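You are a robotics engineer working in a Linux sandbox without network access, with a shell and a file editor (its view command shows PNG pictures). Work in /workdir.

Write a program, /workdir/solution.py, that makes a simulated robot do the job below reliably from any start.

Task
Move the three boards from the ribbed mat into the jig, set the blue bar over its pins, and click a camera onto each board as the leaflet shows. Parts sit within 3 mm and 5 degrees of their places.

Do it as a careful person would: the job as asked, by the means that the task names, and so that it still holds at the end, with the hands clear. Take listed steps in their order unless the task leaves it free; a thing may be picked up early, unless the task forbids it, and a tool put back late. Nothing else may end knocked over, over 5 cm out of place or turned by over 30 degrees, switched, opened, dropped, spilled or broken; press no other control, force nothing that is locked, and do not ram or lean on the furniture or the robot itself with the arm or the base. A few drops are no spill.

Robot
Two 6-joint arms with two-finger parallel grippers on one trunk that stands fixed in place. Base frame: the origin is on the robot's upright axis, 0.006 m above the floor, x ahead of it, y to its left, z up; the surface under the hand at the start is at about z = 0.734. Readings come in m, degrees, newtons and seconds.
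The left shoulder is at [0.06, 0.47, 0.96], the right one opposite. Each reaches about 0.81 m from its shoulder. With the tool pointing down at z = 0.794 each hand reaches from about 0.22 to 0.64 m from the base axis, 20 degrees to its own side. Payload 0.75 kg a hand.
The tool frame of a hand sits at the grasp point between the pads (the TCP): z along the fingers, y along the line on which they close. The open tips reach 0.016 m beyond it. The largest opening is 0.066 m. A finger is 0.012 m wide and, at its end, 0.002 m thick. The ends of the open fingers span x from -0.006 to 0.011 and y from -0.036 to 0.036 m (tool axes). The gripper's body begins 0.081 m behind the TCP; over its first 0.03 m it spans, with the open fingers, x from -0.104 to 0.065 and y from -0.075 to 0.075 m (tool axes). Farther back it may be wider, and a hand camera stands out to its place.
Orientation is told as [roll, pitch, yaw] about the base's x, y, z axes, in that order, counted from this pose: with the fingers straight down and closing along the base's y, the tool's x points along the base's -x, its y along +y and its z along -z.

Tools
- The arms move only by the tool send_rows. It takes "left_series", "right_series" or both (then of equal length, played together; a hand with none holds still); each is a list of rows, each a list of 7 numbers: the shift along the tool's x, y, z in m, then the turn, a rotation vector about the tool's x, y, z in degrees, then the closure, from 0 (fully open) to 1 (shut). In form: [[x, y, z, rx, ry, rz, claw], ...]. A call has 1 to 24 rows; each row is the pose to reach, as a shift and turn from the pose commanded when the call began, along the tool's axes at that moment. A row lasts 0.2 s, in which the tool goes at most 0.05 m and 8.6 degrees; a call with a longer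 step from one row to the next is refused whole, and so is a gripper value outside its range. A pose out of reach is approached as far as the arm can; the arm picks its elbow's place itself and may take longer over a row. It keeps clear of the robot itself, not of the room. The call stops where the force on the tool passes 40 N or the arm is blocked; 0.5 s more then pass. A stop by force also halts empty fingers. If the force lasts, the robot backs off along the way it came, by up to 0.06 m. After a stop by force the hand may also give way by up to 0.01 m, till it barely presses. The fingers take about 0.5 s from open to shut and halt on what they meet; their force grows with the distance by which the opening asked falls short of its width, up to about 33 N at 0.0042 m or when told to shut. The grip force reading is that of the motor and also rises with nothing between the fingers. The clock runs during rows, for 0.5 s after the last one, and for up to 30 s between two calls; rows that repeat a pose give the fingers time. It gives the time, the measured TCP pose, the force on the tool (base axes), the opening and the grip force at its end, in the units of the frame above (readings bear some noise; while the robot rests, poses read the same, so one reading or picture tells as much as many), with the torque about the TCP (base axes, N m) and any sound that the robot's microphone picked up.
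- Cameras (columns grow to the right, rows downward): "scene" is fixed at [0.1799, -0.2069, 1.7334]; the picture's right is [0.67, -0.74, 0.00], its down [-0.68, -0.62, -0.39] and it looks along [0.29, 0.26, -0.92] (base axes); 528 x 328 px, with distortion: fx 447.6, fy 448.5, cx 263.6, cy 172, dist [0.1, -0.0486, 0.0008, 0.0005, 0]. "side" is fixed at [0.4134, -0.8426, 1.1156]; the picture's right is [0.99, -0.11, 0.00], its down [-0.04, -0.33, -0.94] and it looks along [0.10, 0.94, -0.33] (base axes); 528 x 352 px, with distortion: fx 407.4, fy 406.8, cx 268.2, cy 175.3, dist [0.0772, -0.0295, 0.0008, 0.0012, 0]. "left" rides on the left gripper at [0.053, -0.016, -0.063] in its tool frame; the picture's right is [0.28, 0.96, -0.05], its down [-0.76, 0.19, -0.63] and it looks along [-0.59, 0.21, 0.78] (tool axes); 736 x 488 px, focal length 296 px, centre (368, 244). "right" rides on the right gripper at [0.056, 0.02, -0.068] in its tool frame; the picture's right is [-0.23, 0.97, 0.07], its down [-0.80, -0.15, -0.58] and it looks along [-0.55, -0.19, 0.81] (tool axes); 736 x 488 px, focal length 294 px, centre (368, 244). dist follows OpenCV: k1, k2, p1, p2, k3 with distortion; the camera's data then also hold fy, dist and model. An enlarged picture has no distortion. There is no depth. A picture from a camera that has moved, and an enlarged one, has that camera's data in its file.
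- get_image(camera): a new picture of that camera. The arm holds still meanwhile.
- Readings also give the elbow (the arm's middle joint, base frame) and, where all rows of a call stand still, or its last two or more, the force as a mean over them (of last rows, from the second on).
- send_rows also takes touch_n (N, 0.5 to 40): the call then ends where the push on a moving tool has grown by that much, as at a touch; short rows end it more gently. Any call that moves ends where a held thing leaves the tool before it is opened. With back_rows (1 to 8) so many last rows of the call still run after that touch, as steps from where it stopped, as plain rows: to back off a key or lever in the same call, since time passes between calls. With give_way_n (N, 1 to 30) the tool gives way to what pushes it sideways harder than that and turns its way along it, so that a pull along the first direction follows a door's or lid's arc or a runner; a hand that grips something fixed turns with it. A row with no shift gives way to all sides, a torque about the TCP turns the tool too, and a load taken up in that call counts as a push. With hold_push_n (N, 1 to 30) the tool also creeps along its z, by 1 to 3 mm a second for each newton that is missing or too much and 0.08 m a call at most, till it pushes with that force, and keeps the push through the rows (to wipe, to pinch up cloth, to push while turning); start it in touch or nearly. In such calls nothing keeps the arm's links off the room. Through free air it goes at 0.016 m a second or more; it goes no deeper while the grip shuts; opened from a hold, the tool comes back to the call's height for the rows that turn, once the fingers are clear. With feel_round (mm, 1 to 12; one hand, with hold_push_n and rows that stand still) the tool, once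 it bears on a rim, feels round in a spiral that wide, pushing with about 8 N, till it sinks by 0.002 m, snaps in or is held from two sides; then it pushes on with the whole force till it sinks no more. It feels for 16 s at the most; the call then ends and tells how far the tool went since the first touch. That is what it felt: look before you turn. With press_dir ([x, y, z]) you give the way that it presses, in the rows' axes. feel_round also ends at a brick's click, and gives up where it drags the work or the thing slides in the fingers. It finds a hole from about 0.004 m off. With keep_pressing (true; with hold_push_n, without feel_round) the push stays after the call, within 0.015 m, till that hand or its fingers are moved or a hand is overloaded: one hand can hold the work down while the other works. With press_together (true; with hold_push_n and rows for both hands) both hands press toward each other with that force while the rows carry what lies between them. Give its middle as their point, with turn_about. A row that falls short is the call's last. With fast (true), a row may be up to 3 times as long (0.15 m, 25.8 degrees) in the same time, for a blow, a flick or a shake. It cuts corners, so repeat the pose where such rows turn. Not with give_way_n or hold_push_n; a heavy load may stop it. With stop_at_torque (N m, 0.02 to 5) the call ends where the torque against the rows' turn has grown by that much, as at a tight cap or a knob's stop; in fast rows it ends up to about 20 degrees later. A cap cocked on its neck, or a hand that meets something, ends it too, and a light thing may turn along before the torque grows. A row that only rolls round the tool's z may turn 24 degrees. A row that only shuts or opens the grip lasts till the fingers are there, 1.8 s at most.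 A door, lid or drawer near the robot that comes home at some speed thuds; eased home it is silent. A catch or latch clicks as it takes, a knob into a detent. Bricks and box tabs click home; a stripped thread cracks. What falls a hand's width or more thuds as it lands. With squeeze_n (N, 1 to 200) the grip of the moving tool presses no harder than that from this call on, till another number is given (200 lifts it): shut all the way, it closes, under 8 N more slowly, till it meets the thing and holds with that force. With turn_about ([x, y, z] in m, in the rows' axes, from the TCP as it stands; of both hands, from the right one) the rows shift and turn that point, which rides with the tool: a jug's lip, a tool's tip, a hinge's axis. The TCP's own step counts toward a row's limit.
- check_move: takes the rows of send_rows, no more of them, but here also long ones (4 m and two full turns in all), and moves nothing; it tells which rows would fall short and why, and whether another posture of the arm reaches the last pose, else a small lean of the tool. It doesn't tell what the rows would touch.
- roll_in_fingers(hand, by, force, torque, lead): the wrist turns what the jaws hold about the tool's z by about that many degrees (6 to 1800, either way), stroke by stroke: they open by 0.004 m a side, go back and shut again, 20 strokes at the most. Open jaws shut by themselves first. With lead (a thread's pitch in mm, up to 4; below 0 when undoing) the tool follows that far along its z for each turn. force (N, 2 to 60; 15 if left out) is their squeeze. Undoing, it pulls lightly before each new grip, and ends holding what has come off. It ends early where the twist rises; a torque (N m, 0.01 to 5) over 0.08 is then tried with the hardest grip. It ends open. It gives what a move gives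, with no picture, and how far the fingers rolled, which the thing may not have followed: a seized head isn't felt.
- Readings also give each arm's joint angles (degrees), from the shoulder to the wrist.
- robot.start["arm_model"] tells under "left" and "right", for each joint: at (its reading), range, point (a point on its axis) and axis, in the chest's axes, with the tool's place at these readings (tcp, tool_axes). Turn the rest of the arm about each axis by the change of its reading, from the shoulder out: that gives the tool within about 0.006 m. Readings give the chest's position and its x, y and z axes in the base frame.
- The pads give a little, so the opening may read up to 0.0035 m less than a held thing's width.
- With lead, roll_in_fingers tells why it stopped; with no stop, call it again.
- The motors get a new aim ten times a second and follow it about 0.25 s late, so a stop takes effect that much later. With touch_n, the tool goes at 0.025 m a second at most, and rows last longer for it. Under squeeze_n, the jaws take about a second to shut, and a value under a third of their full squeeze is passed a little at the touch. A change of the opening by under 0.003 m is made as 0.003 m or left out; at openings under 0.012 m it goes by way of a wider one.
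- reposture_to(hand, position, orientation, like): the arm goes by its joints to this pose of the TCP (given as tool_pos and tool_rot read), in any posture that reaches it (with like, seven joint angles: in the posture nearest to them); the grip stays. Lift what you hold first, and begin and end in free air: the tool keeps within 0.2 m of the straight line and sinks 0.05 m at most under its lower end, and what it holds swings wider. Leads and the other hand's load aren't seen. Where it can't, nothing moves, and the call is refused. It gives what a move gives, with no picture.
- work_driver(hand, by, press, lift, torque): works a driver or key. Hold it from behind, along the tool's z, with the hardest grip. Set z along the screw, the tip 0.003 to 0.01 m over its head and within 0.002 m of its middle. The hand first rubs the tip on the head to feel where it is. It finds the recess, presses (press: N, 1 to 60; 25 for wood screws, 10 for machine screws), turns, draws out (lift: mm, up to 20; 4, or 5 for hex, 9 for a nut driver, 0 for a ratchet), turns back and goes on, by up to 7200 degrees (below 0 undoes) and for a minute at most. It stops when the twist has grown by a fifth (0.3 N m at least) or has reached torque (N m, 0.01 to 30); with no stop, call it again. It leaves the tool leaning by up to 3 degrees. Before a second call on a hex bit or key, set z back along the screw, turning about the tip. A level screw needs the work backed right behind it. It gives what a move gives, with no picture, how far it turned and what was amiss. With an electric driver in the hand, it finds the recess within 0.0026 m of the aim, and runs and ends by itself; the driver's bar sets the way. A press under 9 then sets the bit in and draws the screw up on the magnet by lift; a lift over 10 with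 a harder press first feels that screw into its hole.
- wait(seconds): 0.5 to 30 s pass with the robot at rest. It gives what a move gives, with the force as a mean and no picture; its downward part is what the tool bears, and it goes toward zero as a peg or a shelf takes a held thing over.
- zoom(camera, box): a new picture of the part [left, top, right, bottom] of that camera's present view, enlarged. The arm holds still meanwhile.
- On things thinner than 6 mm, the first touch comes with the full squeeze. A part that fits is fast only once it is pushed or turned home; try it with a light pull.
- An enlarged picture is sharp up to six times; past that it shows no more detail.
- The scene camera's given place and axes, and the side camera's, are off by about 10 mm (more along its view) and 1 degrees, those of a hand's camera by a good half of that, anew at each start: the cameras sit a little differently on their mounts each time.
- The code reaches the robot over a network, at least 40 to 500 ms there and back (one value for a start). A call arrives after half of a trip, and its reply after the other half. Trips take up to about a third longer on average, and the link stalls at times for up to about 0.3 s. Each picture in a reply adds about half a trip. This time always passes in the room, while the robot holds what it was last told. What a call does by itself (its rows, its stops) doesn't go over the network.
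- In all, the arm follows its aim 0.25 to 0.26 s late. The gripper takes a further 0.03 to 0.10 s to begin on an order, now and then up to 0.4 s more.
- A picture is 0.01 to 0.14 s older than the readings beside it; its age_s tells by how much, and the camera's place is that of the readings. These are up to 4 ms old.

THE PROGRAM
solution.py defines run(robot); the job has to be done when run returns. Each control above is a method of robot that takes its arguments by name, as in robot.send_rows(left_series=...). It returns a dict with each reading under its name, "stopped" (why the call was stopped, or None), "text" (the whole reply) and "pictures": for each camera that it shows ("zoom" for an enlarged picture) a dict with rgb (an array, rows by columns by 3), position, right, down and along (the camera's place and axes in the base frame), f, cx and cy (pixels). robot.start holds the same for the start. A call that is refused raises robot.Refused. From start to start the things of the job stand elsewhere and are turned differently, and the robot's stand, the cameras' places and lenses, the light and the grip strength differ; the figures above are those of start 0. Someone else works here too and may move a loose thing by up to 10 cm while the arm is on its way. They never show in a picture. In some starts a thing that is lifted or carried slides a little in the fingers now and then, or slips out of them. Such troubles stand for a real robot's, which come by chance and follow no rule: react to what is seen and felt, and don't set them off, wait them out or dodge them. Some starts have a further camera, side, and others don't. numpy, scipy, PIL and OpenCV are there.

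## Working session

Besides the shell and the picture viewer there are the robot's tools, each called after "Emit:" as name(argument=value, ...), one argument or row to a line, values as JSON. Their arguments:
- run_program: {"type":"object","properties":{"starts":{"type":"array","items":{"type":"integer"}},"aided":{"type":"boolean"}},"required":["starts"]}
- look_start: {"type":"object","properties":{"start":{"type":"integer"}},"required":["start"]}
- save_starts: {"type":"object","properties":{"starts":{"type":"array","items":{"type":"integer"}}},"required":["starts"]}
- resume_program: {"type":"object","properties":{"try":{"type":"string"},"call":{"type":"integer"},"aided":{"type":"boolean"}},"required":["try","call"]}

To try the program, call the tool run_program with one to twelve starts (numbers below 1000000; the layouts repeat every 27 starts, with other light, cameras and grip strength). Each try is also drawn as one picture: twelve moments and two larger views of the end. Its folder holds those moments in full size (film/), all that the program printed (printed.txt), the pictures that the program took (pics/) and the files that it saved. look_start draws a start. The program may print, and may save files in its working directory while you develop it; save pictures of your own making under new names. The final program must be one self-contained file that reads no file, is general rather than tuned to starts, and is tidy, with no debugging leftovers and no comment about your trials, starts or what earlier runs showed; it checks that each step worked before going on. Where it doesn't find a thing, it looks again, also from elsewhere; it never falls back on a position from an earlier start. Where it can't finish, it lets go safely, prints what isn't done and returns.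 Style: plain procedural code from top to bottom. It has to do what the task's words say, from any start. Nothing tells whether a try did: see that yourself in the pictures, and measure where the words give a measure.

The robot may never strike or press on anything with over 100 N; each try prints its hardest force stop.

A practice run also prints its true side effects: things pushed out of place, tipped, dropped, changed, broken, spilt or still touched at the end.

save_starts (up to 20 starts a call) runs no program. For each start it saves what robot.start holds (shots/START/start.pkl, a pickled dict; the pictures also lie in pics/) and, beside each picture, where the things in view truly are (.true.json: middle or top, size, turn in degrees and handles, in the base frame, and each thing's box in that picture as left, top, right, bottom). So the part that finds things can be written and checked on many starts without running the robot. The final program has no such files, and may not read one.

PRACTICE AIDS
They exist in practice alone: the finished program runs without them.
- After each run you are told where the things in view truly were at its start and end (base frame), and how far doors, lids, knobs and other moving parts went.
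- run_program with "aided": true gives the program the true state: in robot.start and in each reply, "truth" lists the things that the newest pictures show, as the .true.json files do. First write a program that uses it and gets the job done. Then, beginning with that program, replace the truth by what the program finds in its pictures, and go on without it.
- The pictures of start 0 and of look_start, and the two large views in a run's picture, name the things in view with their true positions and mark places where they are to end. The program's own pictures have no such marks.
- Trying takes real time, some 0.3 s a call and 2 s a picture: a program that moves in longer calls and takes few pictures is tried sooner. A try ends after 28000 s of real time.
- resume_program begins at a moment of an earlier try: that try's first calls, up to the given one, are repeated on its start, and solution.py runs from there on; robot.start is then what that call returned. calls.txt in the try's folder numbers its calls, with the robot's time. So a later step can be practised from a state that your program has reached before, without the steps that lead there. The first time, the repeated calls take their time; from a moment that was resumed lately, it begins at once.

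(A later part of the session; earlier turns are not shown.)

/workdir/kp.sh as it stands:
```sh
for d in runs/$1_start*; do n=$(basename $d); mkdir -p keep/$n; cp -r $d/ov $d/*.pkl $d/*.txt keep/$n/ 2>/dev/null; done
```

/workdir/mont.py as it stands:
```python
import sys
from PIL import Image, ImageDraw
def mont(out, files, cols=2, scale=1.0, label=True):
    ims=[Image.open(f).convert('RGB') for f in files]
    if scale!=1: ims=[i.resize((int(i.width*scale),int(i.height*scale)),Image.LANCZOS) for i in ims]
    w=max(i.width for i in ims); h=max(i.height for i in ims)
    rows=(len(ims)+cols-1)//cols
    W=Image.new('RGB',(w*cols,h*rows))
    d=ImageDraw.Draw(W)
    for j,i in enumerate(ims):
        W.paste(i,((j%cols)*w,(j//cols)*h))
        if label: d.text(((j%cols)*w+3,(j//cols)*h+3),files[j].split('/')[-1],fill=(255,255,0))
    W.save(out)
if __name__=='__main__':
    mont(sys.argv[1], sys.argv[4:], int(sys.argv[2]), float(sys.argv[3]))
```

Emit:
run_program(
  starts=[2011,2012,2013,2014,2015,2016,2017,2018,2019,2020,2021,2022],
)

```text
start 2011: the program ran to its end; ended at 1154 s after 545 calls; force stops 0; side effects: none; picture: runs/128_start2011/film.png
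truly, at the start (base frame, m): terminal board middle [0.431, 0.408, 0.754], turned 102.0 degrees; terminal board middle [0.494, 0.324, 0.754], turned 93.0 degrees; terminal board middle [0.504, 0.249, 0.754], turned -85.0 degrees; hold-down bar middle [0.329, -0.07, 0.743], turned -32.0 degrees; scanner camera module middle [0.44, -0.258, 0.752], turned -63.0 degrees; scanner camera module middle [0.435, -0.302, 0.752], turned 96.0 degrees; scanner camera module middle [0.491, -0.265, 0.752], turned -99.0 degrees; scanner camera module middle [0.482, -0.311, 0.752], turned -110.0 degrees; second receipt printer middle [0.398, 0.321, 0.759], turned to -12.9 degrees (shut 0.0, open 40.0); first receipt printer middle [0.337, 0.388, 0.759], turned to -12.9 degrees (shut 0.0, open 40.0); ribbed foam mat middle [0.505, 0.347, 0.742], turned -72.0 degrees; third receipt printer middle [0.598, 0.257, 0.767], turned to 0.0 degrees (shut 0.0, open 40.0); module rest middle [0.46, -0.284, 0.742], turned -99.0 degrees
truly, at the end (base frame, m): terminal board middle [0.554, -0.095, 0.758], turned -89.0 degrees; terminal board middle [0.551, -0.003, 0.758], turned -89.0 degrees; terminal board middle [0.549, 0.089, 0.758], turned -88.0 degrees; hold-down bar middle [0.503, -0.004, 0.768], turned -88.0 degrees; scanner camera module middle [0.44, -0.258, 0.752], turned -63.0 degrees; scanner camera module middle [0.594, -0.101, 0.762], turned -89.0 degrees; scanner camera module middle [0.591, -0.009, 0.762], turned -89.0 degrees; scanner camera module middle [0.589, 0.083, 0.762], turned -88.0 degrees; ribbed foam mat middle [0.506, 0.347, 0.742], turned -72.0 degrees; module rest middle [0.46, -0.284, 0.742], turned -99.0 degrees
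truly, parts that move: second receipt printer turns from 0 (shut) to 40 (open) degrees: -12.9 at the start, -85 to 0.1 on the way, 0 at the end; first receipt printer turns from 0 (shut) to 40 (open) degrees: -12.9 at the start, -85 to 0.1 on the way, -0 at the end; third receipt printer turns from 0 (shut) to 40 (open) degrees: 0 at the start, -85 to 0 on the way, -0 at the end
Trying again, as the camera is not seen on its seat
Done.

start 2012: the program ran to its end; ended at 953 s after 476 calls; force stops 0; side effects: none; picture: runs/128_start2012/film.png
truly, at the start (base frame, m): terminal board middle [0.518, 0.286, 0.756], turned 64.0 degrees; terminal board middle [0.489, 0.171, 0.756], turned 72.0 degrees; terminal board middle [0.432, 0.088, 0.756], turned 80.0 degrees; hold-down bar middle [0.352, -0.24, 0.745], turned 71.0 degrees; scanner camera module middle [0.478, -0.401, 0.754], turned -95.0 degrees; scanner camera module middle [0.482, -0.45, 0.754], turned -87.0 degrees; scanner camera module middle [0.525, -0.4, 0.754], turned -72.0 degrees; scanner camera module middle [0.536, -0.443, 0.754], turned -83.0 degrees; third receipt printer middle [0.337, 0.105, 0.761], turned to -12.8 degrees (shut 0.0, open 40.0); module rest middle [0.505, -0.422, 0.744], turned -84.0 degrees; second receipt printer middle [0.398, 0.201, 0.761], turned to -12.9 degrees (shut 0.0, open 40.0); ribbed foam mat middle [0.513, 0.169, 0.744], turned -111.0 degrees; first receipt printer middle [0.433, 0.329, 0.761], turned to -12.9 degrees (shut 0.0, open 40.0); camera leaflet middle [0.785, -0.229, 0.869], turned -95.0 degrees; carton of sim holders middle [0.814, -0.557, 0.874], turned -107.0 degrees; carton of aerial films middle [0.814, -0.553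, 0.819], turned -102.0 degrees
truly, at the end (base frame, m): terminal board middle [0.543, -0.08, 0.76], turned -95.0 degrees; terminal board middle [0.535, -0.172, 0.76], turned -95.0 degrees; terminal board middle [0.526, -0.264, 0.76], turned -96.0 degrees; hold-down bar middle [0.488, -0.167, 0.77], turned 85.0 degrees; scanner camera module middle [0.582, -0.091, 0.764], turned -94.0 degrees; scanner camera module middle [0.482, -0.45, 0.754], turned -87.0 degrees; scanner camera module middle [0.574, -0.183, 0.764], turned -95.0 degrees; scanner camera module middle [0.565, -0.275, 0.764], turned -96.0 degrees; module rest middle [0.505, -0.422, 0.744], turned -84.0 degrees; third receipt printer middle [0.62, -0.272, 0.773], turned to -0.0 degrees (shut 0.0, open 40.0)
truly, parts that move: third receipt printer turns from 0 (shut) to 40 (open) degrees: -12.8 at the start, -85 to 1.7 on the way, -0 at the end; second receipt printer turns from 0 (shut) to 40 (open) degrees: -12.9 at the start, -85 to 2 on the way, -0 at the end; first receipt printer turns from 0 (shut) to 40 (open) degrees: -12.9 at the start, -85 to 1.7 on the way, -0 at the end
Trying again, as the bar was not seen where it was expected
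Done.

start 2013: the program ran to its end; ended at 933 s after 444 calls; force stops 0; side effects: none; picture: runs/128_start2013/film.png
truly, at the start (base frame, m): terminal board middle [0.469, 0.46, 0.768], turned 101.0 degrees; terminal board middle [0.478, 0.382, 0.768], turned 101.0 degrees; terminal board middle [0.51, 0.27, 0.768], turned 93.0 degrees; hold-down bar middle [0.341, -0.012, 0.757], turned -106.0 degrees; scanner camera module middle [0.455, -0.2, 0.766], turned 97.0 degrees; scanner camera module middle [0.455, -0.252, 0.766], turned -81.0 degrees; scanner camera module middle [0.51, -0.203, 0.766], turned 83.0 degrees; scanner camera module middle [0.505, -0.252, 0.766], turned -98.0 degrees; third receipt printer middle [0.415, 0.267, 0.773], turned to -12.9 degrees (shut 0.0, open 40.0); second receipt printer middle [0.383, 0.365, 0.773], turned to -12.9 degrees (shut 0.0, open 40.0); module rest middle [0.479, -0.226, 0.756], turned -95.0 degrees; first receipt printer middle [0.374, 0.443, 0.773], turned to -12.9 degrees (shut 0.0, open 40.0); ribbed foam mat middle [0.518, 0.38, 0.755], turned -83.0 degrees
truly, at the end (base frame, m): terminal board middle [0.567, 0.094, 0.772], turned -89.0 degrees; terminal board middle [0.569, 0.002, 0.772], turned -89.0 degrees; terminal board middle [0.57, -0.09, 0.772], turned -89.0 degrees; hold-down bar middle [0.521, 0.001, 0.782], turned -89.0 degrees; scanner camera module middle [0.61, -0.097, 0.776], turned -89.0 degrees; scanner camera module middle [0.609, -0.004, 0.776], turned -89.0 degrees; scanner camera module middle [0.51, -0.203, 0.766], turned 83.0 degrees; scanner camera module middle [0.607, 0.087, 0.776], turned -90.0 degrees; ribbed foam mat middle [0.519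, 0.379, 0.755], turned -82.0 degrees; module rest middle [0.479, -0.226, 0.756], turned -95.0 degrees
truly, parts that move: third receipt printer turns from 0 (shut) to 40 (open) degrees: -12.9 at the start, -85 to 0.3 on the way, -0 at the end; second receipt printer turns from 0 (shut) to 40 (open) degrees: -12.9 at the start, -85 to -0 on the way, -0 at the end; first receipt printer turns from 0 (shut) to 40 (open) degrees: -12.9 at the start, -85 to 0.7 on the way, -0 at the end
Done.

start 2014: the program ran to its end; ended at 1070 s after 477 calls; force stops 0; side effects: none; picture: runs/128_start2014/film.png
truly, at the start (base frame, m): terminal board middle [0.532, 0.316, 0.757], turned 94.0 degrees; terminal board middle [0.53, 0.2, 0.757], turned -86.0 degrees; terminal board middle [0.521, 0.104, 0.757], turned 79.0 degrees; hold-down bar middle [0.305, -0.229, 0.746], turned -84.0 degrees; scanner camera module middle [0.453, -0.345, 0.755], turned -74.0 degrees; scanner camera module middle [0.46, -0.391, 0.755], turned -71.0 degrees; scanner camera module middle [0.503, -0.33, 0.755], turned -90.0 degrees; scanner camera module middle [0.515, -0.379, 0.755], turned 101.0 degrees; module rest middle [0.484, -0.36, 0.745], turned -76.0 degrees; third receipt printer middle [0.426, 0.123, 0.762], turned to -12.9 degrees (shut 0.0, open 40.0); first receipt printer middle [0.436, 0.311, 0.762], turned to -12.9 degrees (shut 0.0, open 40.0)
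truly, at the end (base frame, m): terminal board middle [0.513, -0.104, 0.761], turned -101.0 degrees; terminal board middle [0.531, -0.013, 0.761], turned -101.0 degrees; terminal board middle [0.496, -0.194, 0.761], turned -101.0 degrees; hold-down bar middle [0.466, -0.094, 0.771], turned -101.0 degrees; scanner camera module middle [0.453, -0.345, 0.755], turned -74.0 degrees; scanner camera module middle [0.569, -0.028, 0.765], turned -100.0 degrees; scanner camera module middle [0.551, -0.119, 0.765], turned -101.0 degrees; scanner camera module middle [0.534, -0.209, 0.765], turned -101.0 degrees; module rest middle [0.484, -0.36, 0.745], turned -76.0 degrees; carton of sim holders middle [0.696, -0.494, 0.875], turned -131.0 degrees; carton of aerial films middle [0.697, -0.491, 0.82], turned -126.0 degrees; carton of coin cells middle [0.699, -0.487, 0.765], turned -121.0 degrees
truly, parts that move: third receipt printer turns from 0 (shut) to 40 (open) degrees: -12.9 at the start, -85 to 8.5 on the way, -0 at the end; first receipt printer turns from 0 (shut) to 40 (open) degrees: -12.9 at the start, -85 to 7.1 on the way, -0 at the end; second receipt printer turns from 0 (shut) to 40 (open) degrees: 0 at the start, -85 to 0 on the way, -0 at the end
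Trying again, as the right arm was stopped: stopped in row 6 (right hand): the held thing left the tool; the commanded pose is now the measured one
Trying again, as the right arm was stopped: stopped in row 6 (right hand): the held thing left the tool; the commanded pose is now the measured one
Done.

start 2015: the program ran to its end; ended at 1232 s after 539 calls; force stops 0; side effects: none; picture: runs/128_start2015/film.png
truly, at the start (base frame, m): terminal board middle [0.621, 0.334, 0.76], turned 66.0 degrees; terminal board middle [0.611, 0.257, 0.76], turned 69.0 degrees; terminal board middle [0.573, 0.149, 0.76], turned 69.0 degrees; hold-down bar middle [0.322, -0.106, 0.749], turned 73.0 degrees; scanner camera module middle [0.517, -0.283, 0.758], turned -117.0 degrees; scanner camera module middle [0.503, -0.329, 0.758], turned -109.0 degrees; scanner camera module middle [0.568, -0.293, 0.758], turned 60.0 degrees; scanner camera module middle [0.556, -0.343, 0.758], turned -104.0 degrees; module rest middle [0.536, -0.312, 0.748], turned -106.0 degrees; third receipt printer middle [0.485, 0.185, 0.765], turned to -12.7 degrees (shut 0.0, open 40.0); second receipt printer middle [0.522, 0.292, 0.765], turned to -12.9 degrees (shut 0.0, open 40.0); first receipt printer middle [0.534, 0.373, 0.765], turned to -12.9 degrees (shut 0.0, open 40.0); camera leaflet middle [0.779, -0.144, 0.873], turned -98.0 degrees; ribbed foam mat middle [0.641, 0.246, 0.747], turned -110.0 degrees
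truly, at the end (base frame, m): terminal board middle [0.553, 0.028, 0.764], turned -98.0 degrees; terminal board middle [0.539, -0.063, 0.764], turned -98.0 degrees; terminal board middle [0.526, -0.154, 0.764], turned -98.0 degrees; hold-down bar middle [0.492, -0.055, 0.774], turned -98.0 degrees; scanner camera module middle [0.591, 0.016, 0.768], turned -98.0 degrees; scanner camera module middle [0.577, -0.076, 0.768], turned -97.0 degrees; scanner camera module middle [0.568, -0.293, 0.758], turned 60.0 degrees; scanner camera module middle [0.564, -0.167, 0.768], turned -98.0 degrees; module rest middle [0.536, -0.312, 0.748], turned -106.0 degrees
truly, parts that move: third receipt printer turns from 0 (shut) to 40 (open) degrees: -12.7 at the start, -85 to 0.7 on the way, -0 at the end; second receipt printer turns from 0 (shut) to 40 (open) degrees: -12.9 at the start, -85 to 0.6 on the way, -0 at the end; first receipt printer turns from 0 (shut) to 40 (open) degrees: -12.9 at the start, -85 to 0.7 on the way, -0 at the end
Trying again, as the left arm was stopped: stopped in row 6 (left hand): the held thing left the tool; the commanded pose is now the measured one
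Trying again, as the camera is not in the fingers
Done.

start 2016: the program ran to its end; ended at 1349 s after 675 calls; force stops 0; side effects: none; picture: runs/128_start2016/film.png
truly, at the start (base frame, m): terminal board middle [0.542, 0.242, 0.766], turned 50.0 degrees; terminal board middle [0.498, 0.162, 0.766], turned -135.0 degrees; terminal board middle [0.446, 0.094, 0.766], turned -132.0 degrees; hold-down bar middle [0.367, -0.32, 0.755], turned 92.0 degrees; scanner camera module middle [0.563, -0.422, 0.764], turned 96.0 degrees; scanner camera module middle [0.566, -0.47, 0.764], turned -94.0 degrees; scanner camera module middle [0.618, -0.42, 0.764], turned 90.0 degrees; scanner camera module middle [0.617, -0.469, 0.764], turned 75.0 degrees; third receipt printer middle [0.516, 0.031, 0.778], turned to -0.0 degrees (shut 0.0, open 40.0); second receipt printer middle [0.564, 0.094, 0.778], turned to -0.0 degrees (shut 0.0, open 40.0); ribbed foam mat middle [0.521, 0.14, 0.754], turned -134.0 degrees; first receipt printer middle [0.47, 0.305, 0.771], turned to -12.9 degrees (shut 0.0, open 40.0); module rest middle [0.592, -0.445, 0.754], turned -91.0 degrees; camera leaflet middle [0.811, -0.235, 0.879], turned -94.0 degrees
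truly, at the end (base frame, m): terminal board middle [0.552, -0.124, 0.77], turned -92.0 degrees; terminal board middle [0.549, -0.217, 0.77], turned -92.0 degrees; terminal board middle [0.547, -0.308, 0.77], turned -92.0 degrees; hold-down bar middle [0.502, -0.214, 0.78], turned 88.0 degrees; scanner camera module middle [0.589, -0.225, 0.774], turned -91.0 degrees; scanner camera module middle [0.592, -0.133, 0.774], turned -92.0 degrees; scanner camera module middle [0.587, -0.317, 0.774], turned -89.0 degrees; scanner camera module middle [0.623, -0.33, 0.767], turned 89.0 degrees; module rest middle [0.592, -0.445, 0.754], turned -91.0 degrees; third receipt printer middle [0.641, -0.314, 0.782], turned to -0.0 degrees (shut 0.0, open 40.0)
truly, parts that move: third receipt printer turns from 0 (shut) to 40 (open) degrees: -0 at the start, -85 to 3.6 on the way, -0 at the end; second receipt printer turns from 0 (shut) to 40 (open) degrees: -0 at the start, -85 to 0.9 on the way, -0 at the end; first receipt printer turns from 0 (shut) to 40 (open) degrees: -12.9 at the start, -85 to 0.3 on the way, -0 at the end
Trying again, as the right arm was stopped: stopped in row 24 (right hand): the held thing left the tool; the commanded pose is now the measured one
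Trying again, as the right arm was stopped: stopped in row 22 (right hand): the held thing left the tool; the commanded pose is now the measured one
Trying again, as the right arm was stopped: stopped in row 6 (right hand): the held thing left the tool; the commanded pose is now the measured one
Trying again, as the right arm was stopped: stopped in row 5 (right hand): the held thing left the tool; the commanded pose is now the measured one
Done.

start 2017: the program ran to its end; ended at 2603 s after 1169 calls; force stops 30, the hardest at 46 N; side effects: none; picture: runs/128_start2017/film.png
truly, at the start (base frame, m): terminal board middle [0.577, 0.315, 0.75], turned 63.0 degrees; terminal board middle [0.566, 0.224, 0.75], turned 82.0 degrees; terminal board middle [0.567, 0.12, 0.75], turned -86.0 degrees; hold-down bar middle [0.298, -0.053, 0.739], turned 36.0 degrees; scanner camera module middle [0.551, -0.269, 0.748], turned -108.0 degrees; scanner camera module middle [0.538, -0.314, 0.748], turned -78.0 degrees; scanner camera module middle [0.603, -0.282, 0.748], turned -102.0 degrees; scanner camera module middle [0.592, -0.328, 0.748], turned 76.0 degrees; second receipt printer middle [0.471, 0.238, 0.755], turned to -12.9 degrees (shut 0.0, open 40.0); module rest middle [0.573, -0.297, 0.738], turned -103.0 degrees
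truly, at the end (base frame, m): terminal board middle [0.518, -0.081, 0.754], turned -96.0 degrees; terminal board middle [0.509, -0.172, 0.754], turned -96.0 degrees; terminal board middle [0.528, 0.012, 0.754], turned -96.0 degrees; hold-down bar middle [0.471, -0.075, 0.764], turned 84.0 degrees; scanner camera module middle [0.557, -0.092, 0.758], turned -97.0 degrees; scanner camera module middle [0.58, -0.022, 0.758], turned -34.0 degrees; scanner camera module middle [0.567, 0.001, 0.758], turned -96.0 degrees; scanner camera module middle [0.393, -0.238, 0.737], turned -44.0 degrees; module rest middle [0.573, -0.297, 0.738], turned -103.0 degrees
truly, parts that move: second receipt printer turns from 0 (shut) to 40 (open) degrees: -12.9 at the start, -85 to 1.3 on the way, -0 at the end; first receipt printer turns from 0 (shut) to 40 (open) degrees: -12.9 at the start, -85 to 1.4 on the way, -0 at the end; third receipt printer turns from 0 (shut) to 40 (open) degrees: -0 at the start, -85 to 0.1 on the way, -0 at the end
m was stopped: stopped in row 7 (right hand): the force on the tool passed its limit at 40 N (the readings are from after the stop); the commanded pose is now the measured one
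Trying again, as the right arm was stopped: stopped in row 7 (right hand): the force on the tool passed its limit at 40 N (the readings are from after the stop); the commanded pose is now the measured one
Trying again, as the right arm was stopped: stopped in row 7 (right hand): the force on the tool passed its limit at 40 N (the readings are from after the stop); the commanded pose is now the measured one
Trying again, as the right arm was stopped: stopped in row 7 (right hand): the force on the tool passed its limit at 46 N (the readings are from after the stop); the commanded pose is now the measured one
Trying again, as the right arm was stopped: stopped in row 8 (right hand): the force on the tool passed its limit at 40 N (the readings are from after the stop); the commanded pose is now the measured one
Trying again, as the right arm was stopped: stopped in row 9 (right hand): the force on the tool passed its limit at 40 N (the readings are from after the stop); the commanded pose is now the measured one
Trying again, as the right arm was stopped: stopped in row 7 (right hand): the force on the tool passed its limit at 40 N (the readings are from after the stop); the commanded pose is now the measured one
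Trying again, as the right arm was stopped: stopped in row 8 (right hand): the force on the tool passed its limit at 40 N (the readings are from after the stop); the commanded pose is now the measured one
Trying again, as the right arm was stopped: stopped in row 7 (right hand): the force on the tool passed its limit at 44 N (the readings are from after the stop); the commanded pose is now the measured one
Trying again, as the right arm was stopped: stopped in row 8 (right hand): the force on the tool passed its limit at 40 N (the readings are from after the stop); the commanded pose is now the measured one
Trying again, as the right arm was stopped: stopped in row 7 (right hand): the force on the tool passed its limit at 40 N (the readings are from after the stop); the commanded pose is now the measured one
Trying again, as the right arm was stopped: stopped in row 7 (right hand): the force on the tool passed its limit at 40 N (the readings are from after the stop); the commanded pose is now the measured one
Giving up, as no camera could be put in its place
Not done: camera 3

start 2018: the program ran to its end; ended at 944 s after 477 calls; force stops 0; side effects: none; picture: runs/128_start2018/film.png
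truly, at the start (base frame, m): terminal board middle [0.469, 0.413, 0.761], turned 80.0 degrees; terminal board middle [0.458, 0.315, 0.761], turned 81.0 degrees; terminal board middle [0.47, 0.198, 0.76], turned -97.0 degrees; hold-down bar middle [0.313, -0.039, 0.75], turned -76.0 degrees; scanner camera module middle [0.453, -0.266, 0.759], turned -74.0 degrees; scanner camera module middle [0.474, -0.309, 0.759], turned 107.0 degrees; scanner camera module middle [0.498, -0.242, 0.759], turned 111.0 degrees; scanner camera module middle [0.52, -0.286, 0.759], turned -71.0 degrees; second receipt printer middle [0.363, 0.331, 0.766], turned to -12.9 degrees (shut 0.0, open 40.0); module rest middle [0.486, -0.275, 0.749], turned -66.0 degrees; third receipt printer middle [0.563, 0.184, 0.771], turned to 0.0 degrees (shut 0.0, open 40.0)
truly, at the end (base frame, m): terminal board middle [0.563, -0.106, 0.765], turned -80.0 degrees; terminal board middle [0.548, -0.015, 0.765], turned -80.0 degrees; terminal board middle [0.533, 0.076, 0.765], turned -80.0 degrees; hold-down bar middle [0.501, -0.023, 0.775], turned -81.0 degrees; scanner camera module middle [0.573, 0.075, 0.769], turned -81.0 degrees; scanner camera module middle [0.589, -0.015, 0.769], turned -79.0 degrees; scanner camera module middle [0.604, -0.107, 0.769], turned -80.0 degrees; scanner camera module middle [0.52, -0.287, 0.759], turned -70.0 degrees; ribbed foam mat middle [0.506, 0.318, 0.748], turned -91.0 degrees; module rest middle [0.486, -0.276, 0.749], turned -65.0 degrees
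truly, parts that move: second receipt printer turns from 0 (shut) to 40 (open) degrees: -12.9 at the start, -85 to 5 on the way, -0 at the end; third receipt printer turns from 0 (shut) to 40 (open) degrees: 0 at the start, -85 to 0.1 on the way, -0 at the end; first receipt printer turns from 0 (shut) to 40 (open) degrees: -12.9 at the start, -85 to 0 on the way, -0 at the end
Done.

start 2019: the program ran to its end; ended at 956 s after 488 calls; force stops 0; side effects: none; picture: runs/128_start2019/film.png
truly, at the start (base frame, m): terminal board middle [0.466, 0.261, 0.758], turned 80.0 degrees; terminal board middle [0.466, 0.17, 0.758], turned 88.0 degrees; terminal board middle [0.475, 0.061, 0.758], turned 96.0 degrees; hold-down bar middle [0.355, -0.304, 0.747], turned -102.0 degrees; scanner camera module middle [0.454, -0.392, 0.756], turned 66.0 degrees; scanner camera module middle [0.44, -0.441, 0.756], turned -111.0 degrees; scanner camera module middle [0.505, -0.409, 0.756], turned -121.0 degrees; scanner camera module middle [0.489, -0.457, 0.756], turned -109.0 degrees; third receipt printer middle [0.38, 0.052, 0.763], turned to -12.9 degrees (shut 0.0, open 40.0); second receipt printer middle [0.37, 0.175, 0.763], turned to -12.9 degrees (shut 0.0, open 40.0); ribbed foam mat middle [0.507, 0.164, 0.746], turned -94.0 degrees; first receipt printer middle [0.372, 0.279, 0.763], turned to -12.9 degrees (shut 0.0, open 40.0); module rest middle [0.473, -0.424, 0.746], turned -108.0 degrees
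truly, at the end (base frame, m): terminal board middle [0.513, -0.262, 0.762], turned -94.0 degrees; terminal board middle [0.519, -0.171, 0.762], turned -94.0 degrees; terminal board middle [0.526, -0.079, 0.762], turned -94.0 degrees; hold-down bar middle [0.472, -0.166, 0.772], turned -94.0 degrees; scanner camera module middle [0.454, -0.392, 0.756], turned 66.0 degrees; scanner camera module middle [0.553, -0.273, 0.766], turned -94.0 degrees; scanner camera module middle [0.565, -0.089, 0.766], turned -94.0 degrees; scanner camera module middle [0.559, -0.181, 0.766], turned -94.0 degrees; module rest middle [0.473, -0.424, 0.746], turned -108.0 degrees; first receipt printer middle [0.607, -0.269, 0.774], turned to -0.0 degrees (shut 0.0, open 40.0)
truly, parts that move: third receipt printer turns from 0 (shut) to 40 (open) degrees: -12.9 at the start, -85 to 5 on the way, -0 at the end; second receipt printer turns from 0 (shut) to 40 (open) degrees: -12.9 at the start, -85 to 0 on the way, -0 at the end; first receipt printer turns from 0 (shut) to 40 (open) degrees: -12.9 at the start, -85 to 0.9 on the way, -0 at the end
Trying again, as the left arm was stopped: stopped in row 9 (left hand): the held thing left the tool; the commanded pose is now the measured one
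Done.

start 2020: the program ran to its end; ended at 1145 s after 510 calls; force stops 0; side effects: none; picture: runs/128_start2020/film.png
truly, at the start (base frame, m): terminal board middle [0.482, 0.271, 0.759], turned -90.0 degrees; terminal board middle [0.462, 0.185, 0.759], turned 88.0 degrees; terminal board middle [0.486, 0.076, 0.759], turned -88.0 degrees; hold-down bar middle [0.354, -0.195, 0.748], turned 99.0 degrees; scanner camera module middle [0.467, -0.359, 0.757], turned 31.0 degrees; scanner camera module middle [0.418, -0.385, 0.757], turned -141.0 degrees; scanner camera module middle [0.488, -0.402, 0.757], turned 14.0 degrees; scanner camera module middle [0.445, -0.427, 0.757], turned -152.0 degrees; second receipt printer middle [0.366, 0.189, 0.764], turned to -12.9 degrees (shut 0.0, open 40.0); third receipt printer middle [0.58, 0.079, 0.772], turned to -0.0 degrees (shut 0.0, open 40.0); ribbed foam mat middle [0.512, 0.178, 0.747], turned -91.0 degrees; module rest middle [0.455, -0.392, 0.747], turned -151.0 degrees; first receipt printer middle [0.577, 0.27, 0.772], turned to -0.0 degrees (shut 0.0, open 40.0)
truly, at the end (base frame, m): terminal board middle [0.497, -0.256, 0.763], turned -103.0 degrees; terminal board middle [0.538, -0.077, 0.763], turned -103.0 degrees; terminal board middle [0.517, -0.167, 0.763], turned -103.0 degrees; hold-down bar middle [0.471, -0.155, 0.773], turned -103.0 degrees; scanner camera module middle [0.534, -0.273, 0.767], turned -103.0 degrees; scanner camera module middle [0.575, -0.093, 0.767], turned -103.0 degrees; scanner camera module middle [0.488, -0.402, 0.757], turned 14.0 degrees; scanner camera module middle [0.554, -0.183, 0.767], turned -103.0 degrees; module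 rest middle [0.455, -0.392, 0.747], turned -151.0 degrees; carton of sim holders middle [0.702, -0.552, 0.877], turned -78.0 degrees; first receipt printer middle [0.588, -0.278, 0.776], turned to -0.0 degrees (shut 0.0, open 40.0); carton of aerial films middle [0.7, -0.548, 0.822], turned -73.0 degrees; carton of coin cells middle [0.699, -0.545, 0.767], turned -68.0 degrees
truly, parts that move: second receipt printer turns from 0 (shut) to 40 (open) degrees: -12.9 at the start, -85 to 0.5 on the way, -0 at the end; third receipt printer turns from 0 (shut) to 40 (open) degrees: -0 at the start, -85 to 0.1 on the way, -0 at the end; first receipt printer turns from 0 (shut) to 40 (open) degrees: -0 at the start, -85 to 0.1 on the way, -0 at the end
Trying again, as the board was not seen where it was expected
Done.

start 2021: the program ran to its end; ended at 1043 s after 555 calls; force stops 0; side effects: none; picture: runs/128_start2021/film.png
truly, at the start (base frame, m): terminal board middle [0.619, 0.233, 0.751], turned -133.0 degrees; terminal board middle [0.542, 0.173, 0.751], turned 33.0 degrees; terminal board middle [0.484, 0.077, 0.751], turned 42.0 degrees; hold-down bar middle [0.36, -0.241, 0.74], turned 93.0 degrees; scanner camera module middle [0.448, -0.419, 0.749], turned -114.0 degrees; scanner camera module middle [0.413, -0.453, 0.749], turned -145.0 degrees; scanner camera module middle [0.489, -0.447, 0.749], turned 30.0 degrees; scanner camera module middle [0.458, -0.485, 0.749], turned -142.0 degrees; third receipt printer middle [0.422, 0.15, 0.756], turned to -12.7 degrees (shut 0.0, open 40.0); module rest middle [0.455, -0.453, 0.739], turned -128.0 degrees; second receipt printer middle [0.491, 0.254, 0.756], turned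 to -12.9 degrees (shut 0.0, open 40.0); ribbed foam mat middle [0.577, 0.145, 0.738], turned -135.0 degrees; camera leaflet middle [0.778, -0.288, 0.864], turned -99.0 degrees; first receipt printer middle [0.687, 0.168, 0.763], turned to -0.0 degrees (shut 0.0, open 40.0); carton of sim holders middle [0.714, -0.618, 0.869], turned -88.0 degrees
truly, at the end (base frame, m): terminal board middle [0.498, -0.305, 0.755], turned -102.0 degrees; terminal board middle [0.516, -0.215, 0.755], turned -102.0 degrees; terminal board middle [0.535, -0.124, 0.755], turned -101.0 degrees; hold-down bar middle [0.47, -0.205, 0.765], turned 78.0 degrees; scanner camera module middle [0.554, -0.23, 0.759], turned -102.0 degrees; scanner camera module middle [0.535, -0.32, 0.759], turned -102.0 degrees; scanner camera module middle [0.489, -0.447, 0.749], turned 30.0 degrees; scanner camera module middle [0.573, -0.139, 0.759], turned -101.0 degrees; module rest middle [0.455, -0.453, 0.739], turned -128.0 degrees; first receipt printer middle [0.589, -0.327, 0.767], turned to -0.0 degrees (shut 0.0, open 40.0); carton of sim holders middle [0.714, -0.618, 0.869], turned -88.0 degrees
truly, parts that move: third receipt printer turns from 0 (shut) to 40 (open) degrees: -12.7 at the start, -85 to 4.3 on the way, -0 at the end; second receipt printer turns from 0 (shut) to 40 (open) degrees: -12.9 at the start, -85 to 2.5 on the way, -0 at the end; first receipt printer turns from 0 (shut) to 40 (open) degrees: -0 at the start, -85 to 7.2 on the way, -0 at the end
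Trying again, as the left arm was stopped: stopped in row 5 (left hand): the held thing left the tool; the commanded pose is now the measured one
Trying again, as the right arm was stopped: stopped in row 4 (right hand): the held thing left the tool; the commanded pose is now the measured one
Trying again, as the right arm was stopped: stopped in row 5 (right hand): the held thing left the tool; the commanded pose is now the measured one
Done.

start 2022: the program ran to its end; ended at 2022 s after 912 calls; force stops 0; side effects: none; picture: runs/128_start2022/film.png
truly, at the start (base frame, m): terminal board middle [0.527, 0.359, 0.752], turned 95.0 degrees; terminal board middle [0.563, 0.25, 0.752], turned 99.0 degrees; terminal board middle [0.544, 0.154, 0.752], turned -71.0 degrees; hold-down bar middle [0.38, -0.06, 0.741], turned -93.0 degrees; scanner camera module middle [0.461, -0.276, 0.75], turned -137.0 degrees; scanner camera module middle [0.422, -0.308, 0.75], turned -141.0 degrees; scanner camera module middle [0.495, -0.311, 0.75], turned 38.0 degrees; scanner camera module middle [0.456, -0.347, 0.75], turned -153.0 degrees; second receipt printer middle [0.468, 0.236, 0.757], turned to -12.9 degrees (shut 0.0, open 40.0); module rest middle [0.459, -0.31, 0.74], turned -138.0 degrees; first receipt printer middle [0.431, 0.351, 0.757], turned to -12.9 degrees (shut 0.0, open 40.0); third receipt printer middle [0.633, 0.184, 0.764], turned to 0.0 degrees (shut 0.0, open 40.0); ribbed foam mat middle [0.584, 0.256, 0.739], turned -86.0 degrees
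truly, at the end (base frame, m): terminal board middle [0.568, -0.08, 0.756], turned -86.0 degrees; terminal board middle [0.575, -0.172, 0.756], turned -86.0 degrees; terminal board middle [0.561, 0.012, 0.756], turned -85.0 degrees; hold-down bar middle [0.52, -0.084, 0.766], turned -85.0 degrees; scanner camera module middle [0.602, 0.008, 0.76], turned -83.0 degrees; scanner camera module middle [0.608, -0.085, 0.76], turned -85.0 degrees; scanner camera module middle [0.495, -0.311, 0.75], turned 38.0 degrees; scanner camera module middle [0.616, -0.176, 0.76], turned -85.0 degrees; module rest middle [0.459, -0.31, 0.74], turned -138.0 degrees
truly, parts that move: second receipt printer turns from 0 (shut) to 40 (open) degrees: -12.9 at the start, -85 to 0.7 on the way, -0 at the end; first receipt printer turns from 0 (shut) to 40 (open) degrees: -12.9 at the start, -85 to 0.8 on the way, -0 at the end; third receipt printer turns from 0 (shut) to 40 (open) degrees: 0 at the start, -85 to 0 on the way, -0 at the end
Trying again, as the board is not seen on its seat
Trying again, as the right arm was stopped: stopped in row 21 (right hand): the held thing left the tool; the commanded pose is now the measured one
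Trying again, as the camera is not seen on its seat
Trying again, as the camera is not seen on its seat
Trying again, as the camera is not seen on its seat
Trying again, as the camera is not seen on its seat
Trying again, as the camera is not seen on its seat
Done.
```

```bash
cd /workdir; sh kp.sh 128 2>/dev/null; cut -c1-130 runs/128_start2017/printed.txt | sed 's/stopped in row [0-9]* //' | uniq -c | head -30; grep -n -i -E "stop|left the" runs/128_start2017/calls.txt | head -12; sed -n 1,3p runs/128_start2017/calls.txt; ls runs/128_start2017 runs/128_start2017/film; ls runs/128_start2017/pics | wc -l; cat pic.py
```

```text
      1 Trying again, as the left arm was stopped: (left hand): the held thing left the tool; the commanded pose is now 
      1 Trying again, as the bar was not seen where it was expected
      1 Trying again, as the right arm was stopped: (right hand): the held thing left the tool; the commanded pose is no
      1 Trying again, as the right arm was stopped: (right hand): the held thing left the tool; the commanded pose is now
      1 Trying again, as the camera is not seen on its seat
      1 Trying again, as the right arm was stopped: (right hand): the held thing left the tool; the commanded pose is no
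      3 Trying again, as the right arm was stopped: (right hand): the force on the tool passed its limit at 40 N (the rea
      1 Trying again, as the right arm was stopped: (right hand): the force on the tool passed its limit at 45 N (the rea
      1 Trying again, as the right arm was stopped: (right hand): the force on the tool passed its limit at 44 N (the rea
      1 Trying again, as the right arm was stopped: (right hand): the force on the tool passed its limit at 41 N (the rea
      3 Trying again, as the right arm was stopped: (right hand): the force on the tool passed its limit at 40 N (the rea
      1 Trying again, as the right arm was stopped: (right hand): the force on the tool passed its limit at 41 N (the rea
      1 Trying again, as the right arm was stopped: (right hand): the force on the tool passed its limit at 43 N (the rea
      2 Trying again, as the right arm was stopped: (right hand): the force on the tool passed its limit at 40 N (the rea
      1 Trying again, as the right arm was stopped: (right hand): the force on the tool passed its limit at 41 N (the rea
      7 Trying again, as the right arm was stopped: (right hand): the force on the tool passed its limit at 40 N (the rea
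      1 Trying again, as the right arm was stopped: (right hand): the force on the tool passed its limit at 46 N (the rea
      4 Trying again, as the right arm was stopped: (right hand): the force on the tool passed its limit at 40 N (the rea
      1 Trying again, as the right arm was stopped: (right hand): the force on the tool passed its limit at 44 N (the rea
      3 Trying again, as the right arm was stopped: (right hand): the force on the tool passed its limit at 40 N (the rea
      1 Giving up, as no camera could be put in its place
      1 Not done: camera 3
1 0.9 s reposture_to
2 5.4 s send_rows
3 6.3 s reposture_to
runs/128_start2017:
calls.txt
film
film.png
pics
printed.txt
solution.py

runs/128_start2017/film:
00_0s.png
01_64s.png
02_134s.png
03_219s.png
04_358s.png
05_566s.png
06_867s.png
07_1086s.png
08_1347s.png
09_1662s.png
10_2162s.png
11_2603s.png
810
import sys,glob
def pic(run,call):
    calls=[l.split() for l in open(f'runs/{run}/calls.txt')]
    pics=sorted(glob.glob(f'runs/{run}/pics/*_zoom.png'),key=lambda f:int(f.split('/')[-1].split('_')[0]))
    ids=[int(c[0]) for c in calls if c[3]=='zoom']
    return pics[ids.index(call)-len(ids)]
if __name__=='__main__': print(*(pic(sys.argv[1],int(c)) for c in sys.argv[2:]))
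```

View /workdir/runs/128_start2017/film.png

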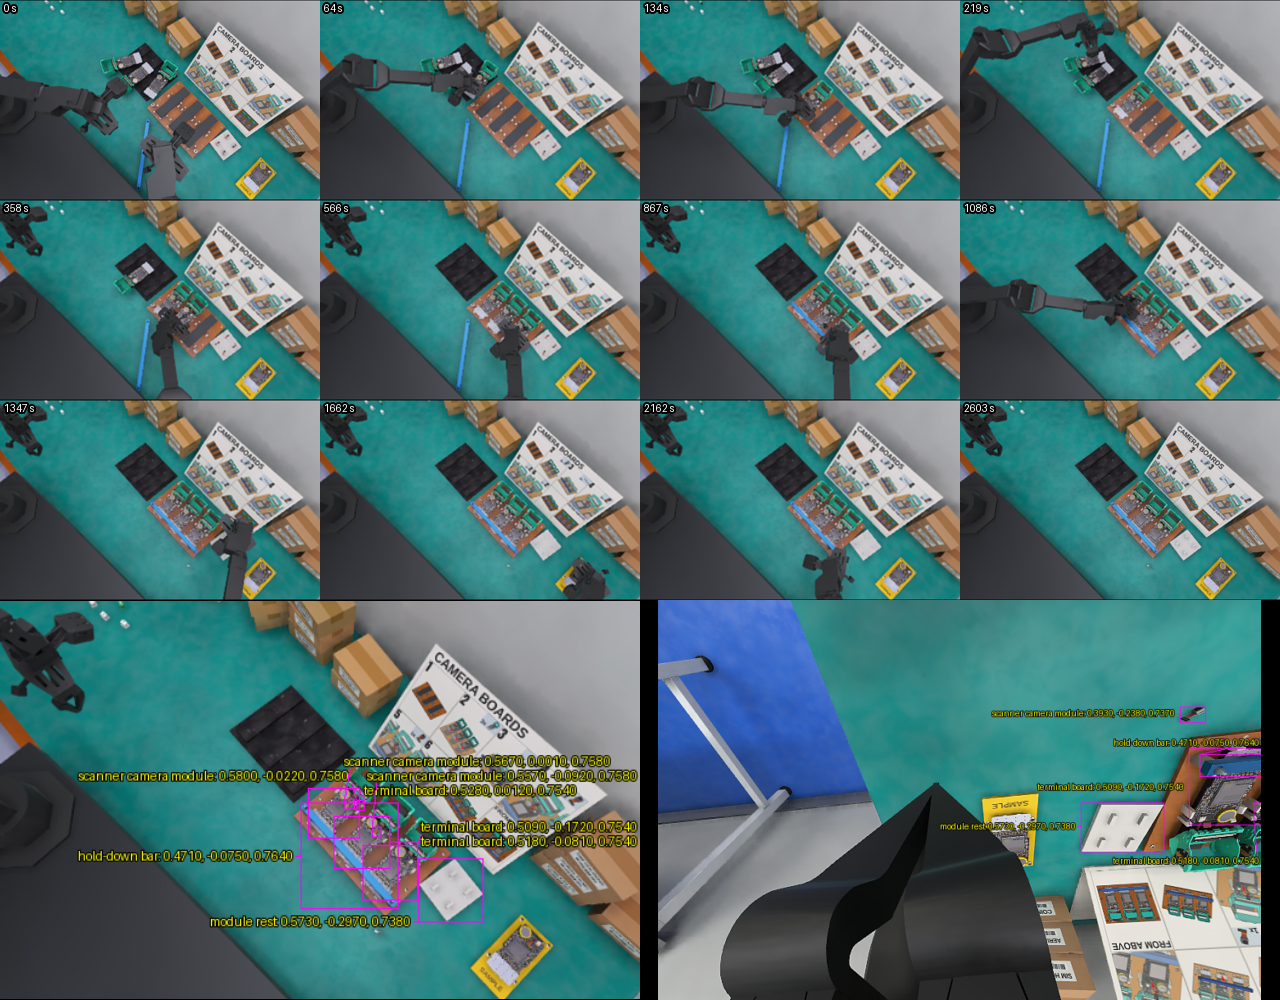

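```bash
cd /workdir && mkdir -p keep/128_start2017 keep/128_start2016 && cp -r runs/128_start2017/{calls.txt,pics} keep/128_start2017/ && cp -r runs/128_start2016/{calls.txt,pics} keep/128_start2016/; grep reposture runs/128_start2017/calls.txt | head -12 | tr '\n' ';'; echo; grep reposture runs/128_start2016/calls.txt | tr '\n' ';'; echo; awk '$1>=570 && $1<=740 {printf "%s%s ", $1, substr($4,1,1)}' runs/128_start2017/calls.txt
```

```text
1 0.9 s reposture_to;3 6.3 s reposture_to;99 207.9 s reposture_to;270 601.4 s reposture_to;326 735.8 s reposture_to;354 794.4 s reposture_to;501 1122.2 s reposture_to;545 1257.6 s reposture_to;731 1692.1 s reposture_to;762 1754.3 s reposture_to;797 1828.6 s reposture_to;826 1889.1 s reposture_to;
1 0.8 s reposture_to;3 6.2 s reposture_to;152 319.5 s reposture_to;278 582.0 s reposture_to;379 776.6 s reposture_to;567 1139.1 s reposture_to;
570z 571s 572z 573s 574z 575s 576s 577z 578s 579s 580s 581s 582s 583s 584s 585s 586s 587s 588s 589s 590s 591s 592s 593s 594z 595s 596z 597s 598z 599s 600z 601s 602s 603s 604z 605s 606z 607s 608s 609z 610z 611s 612s 613z 614z 615s 616z 617z 618s 619s 620s 621s 622z 623z 624s 625s 626z 627z 628s 629s 630s 631s 632s 633s 634s 635z 636z 637s 638s 639s 640z 641z 642s 643s 644s 645s 646s 647s 648z 649z 650s 651z 652z 653s 654s 655s 656s 657s 658z 659s 660z 661s 662z 663s 664z 665s 666s 667s 668z 669s 670s 671s 672z 673s 674s 675z 676s 677z 678s 679z 680s 681s 682z 683s 684s 685s 686s 687s 688s 689z 690z 691s 692z 693z 694s 695s 696s 697s 698z 699s 700s 701z 702s 703z 704s 705z 706z 707s 708s 709z 710s 711z 712s 713z 714s 715z 716s 717s 718s 719s 720s 721s 722z 723s 724z 725s 726s 727s 728s 729s 730s 731r 732s 733s 734z 735z 736z 737s 738s 739z 740s 
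```

```bash
cd /workdir && z(){ awk -v a=$2 -v b=$3 '$1>=a && $1<=b && $4=="zoom" {printf "%s ", $1}' runs/$1/calls.txt; echo; }; z 128_start2017 326 340; z 128_start2017 354 385; z 128_start2017 545 572; z 128_start2016 567 600; python mont.py v/a.png 3 0.6 $(python pic.py 128_start2017 713 715 724 $(z 128_start2017 354 360 | cut -d' ' -f1) $(z 128_start2017 545 550 | cut -d' ' -f1)) $(python pic.py 128_start2016 $(z 128_start2016 567 573 | cut -d' ' -f1))
```

```text
329 330 331 332 335 337 339 
357 358 359 360 363 365 367 369 372 374 377 378 381 382 384 385 
547 549 551 553 555 557 559 561 562 563 565 568 570 572 
569 571 573 575 577 579 581 583 585 586 587 588 589 591 593 595 597 
```

View /workdir/v/a.png

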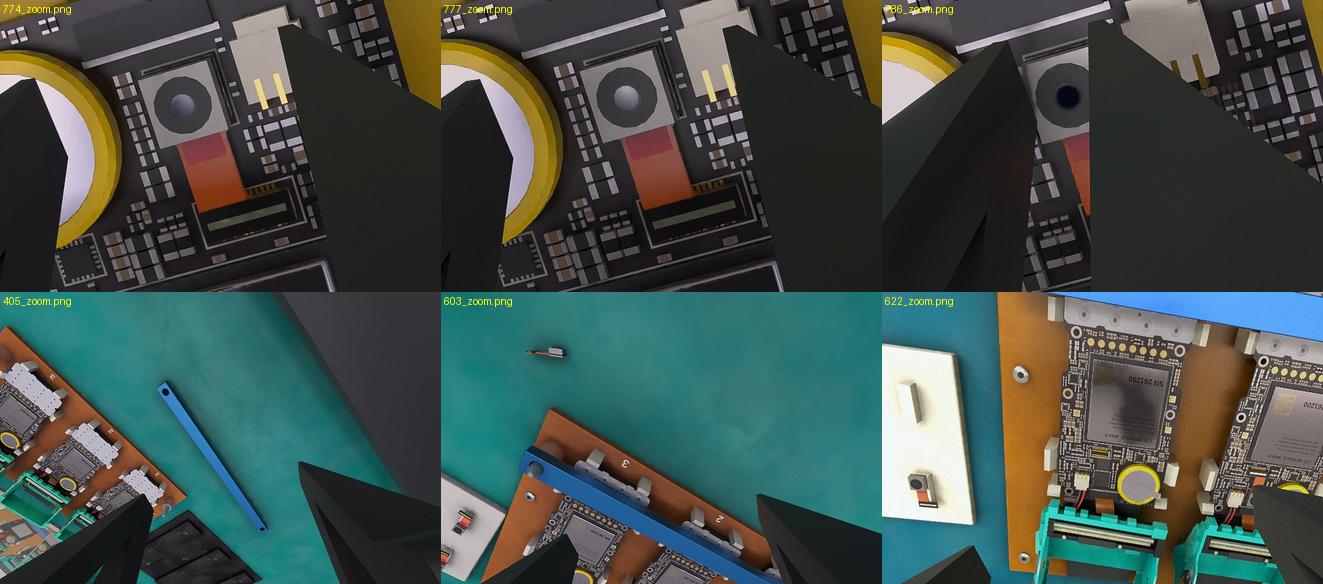

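```bash
cd /workdir; awk '$1>=455 && $1<=530 {printf "%s%s ", $1, substr($4,1,1)}' runs/128_start2017/calls.txt; z(){ awk -v a=$2 -v b=$3 '$1>=a && $1<=b && $4=="zoom" {printf "%s ", $1}' runs/$1/calls.txt; echo; }; echo; L=$(z 128_start2017 478 506 | tr ' ' '\n' | grep . | tail -9); echo $L; python mont.py v/a.png 3 0.6 $(python pic.py 128_start2017 $L)
```

```text
455z 456s 457s 458z 459z 460s 461z 462z 463s 464z 465z 466s 467s 468z 469z 470s 471s 472s 473s 474s 475z 476z 477s 478s 479z 480z 481s 482s 483s 484s 485s 486s 487s 488s 489s 490s 491s 492s 493s 494s 495s 496s 497s 498s 499z 500s 501r 502s 503s 504s 505z 506s 507z 508z 509s 510z 511s 512z 513s 514z 515s 516z 517z 518s 519z 520s 521z 522s 523z 524s 525s 526s 527z 528s 529z 530s 
479 480 499 505
```

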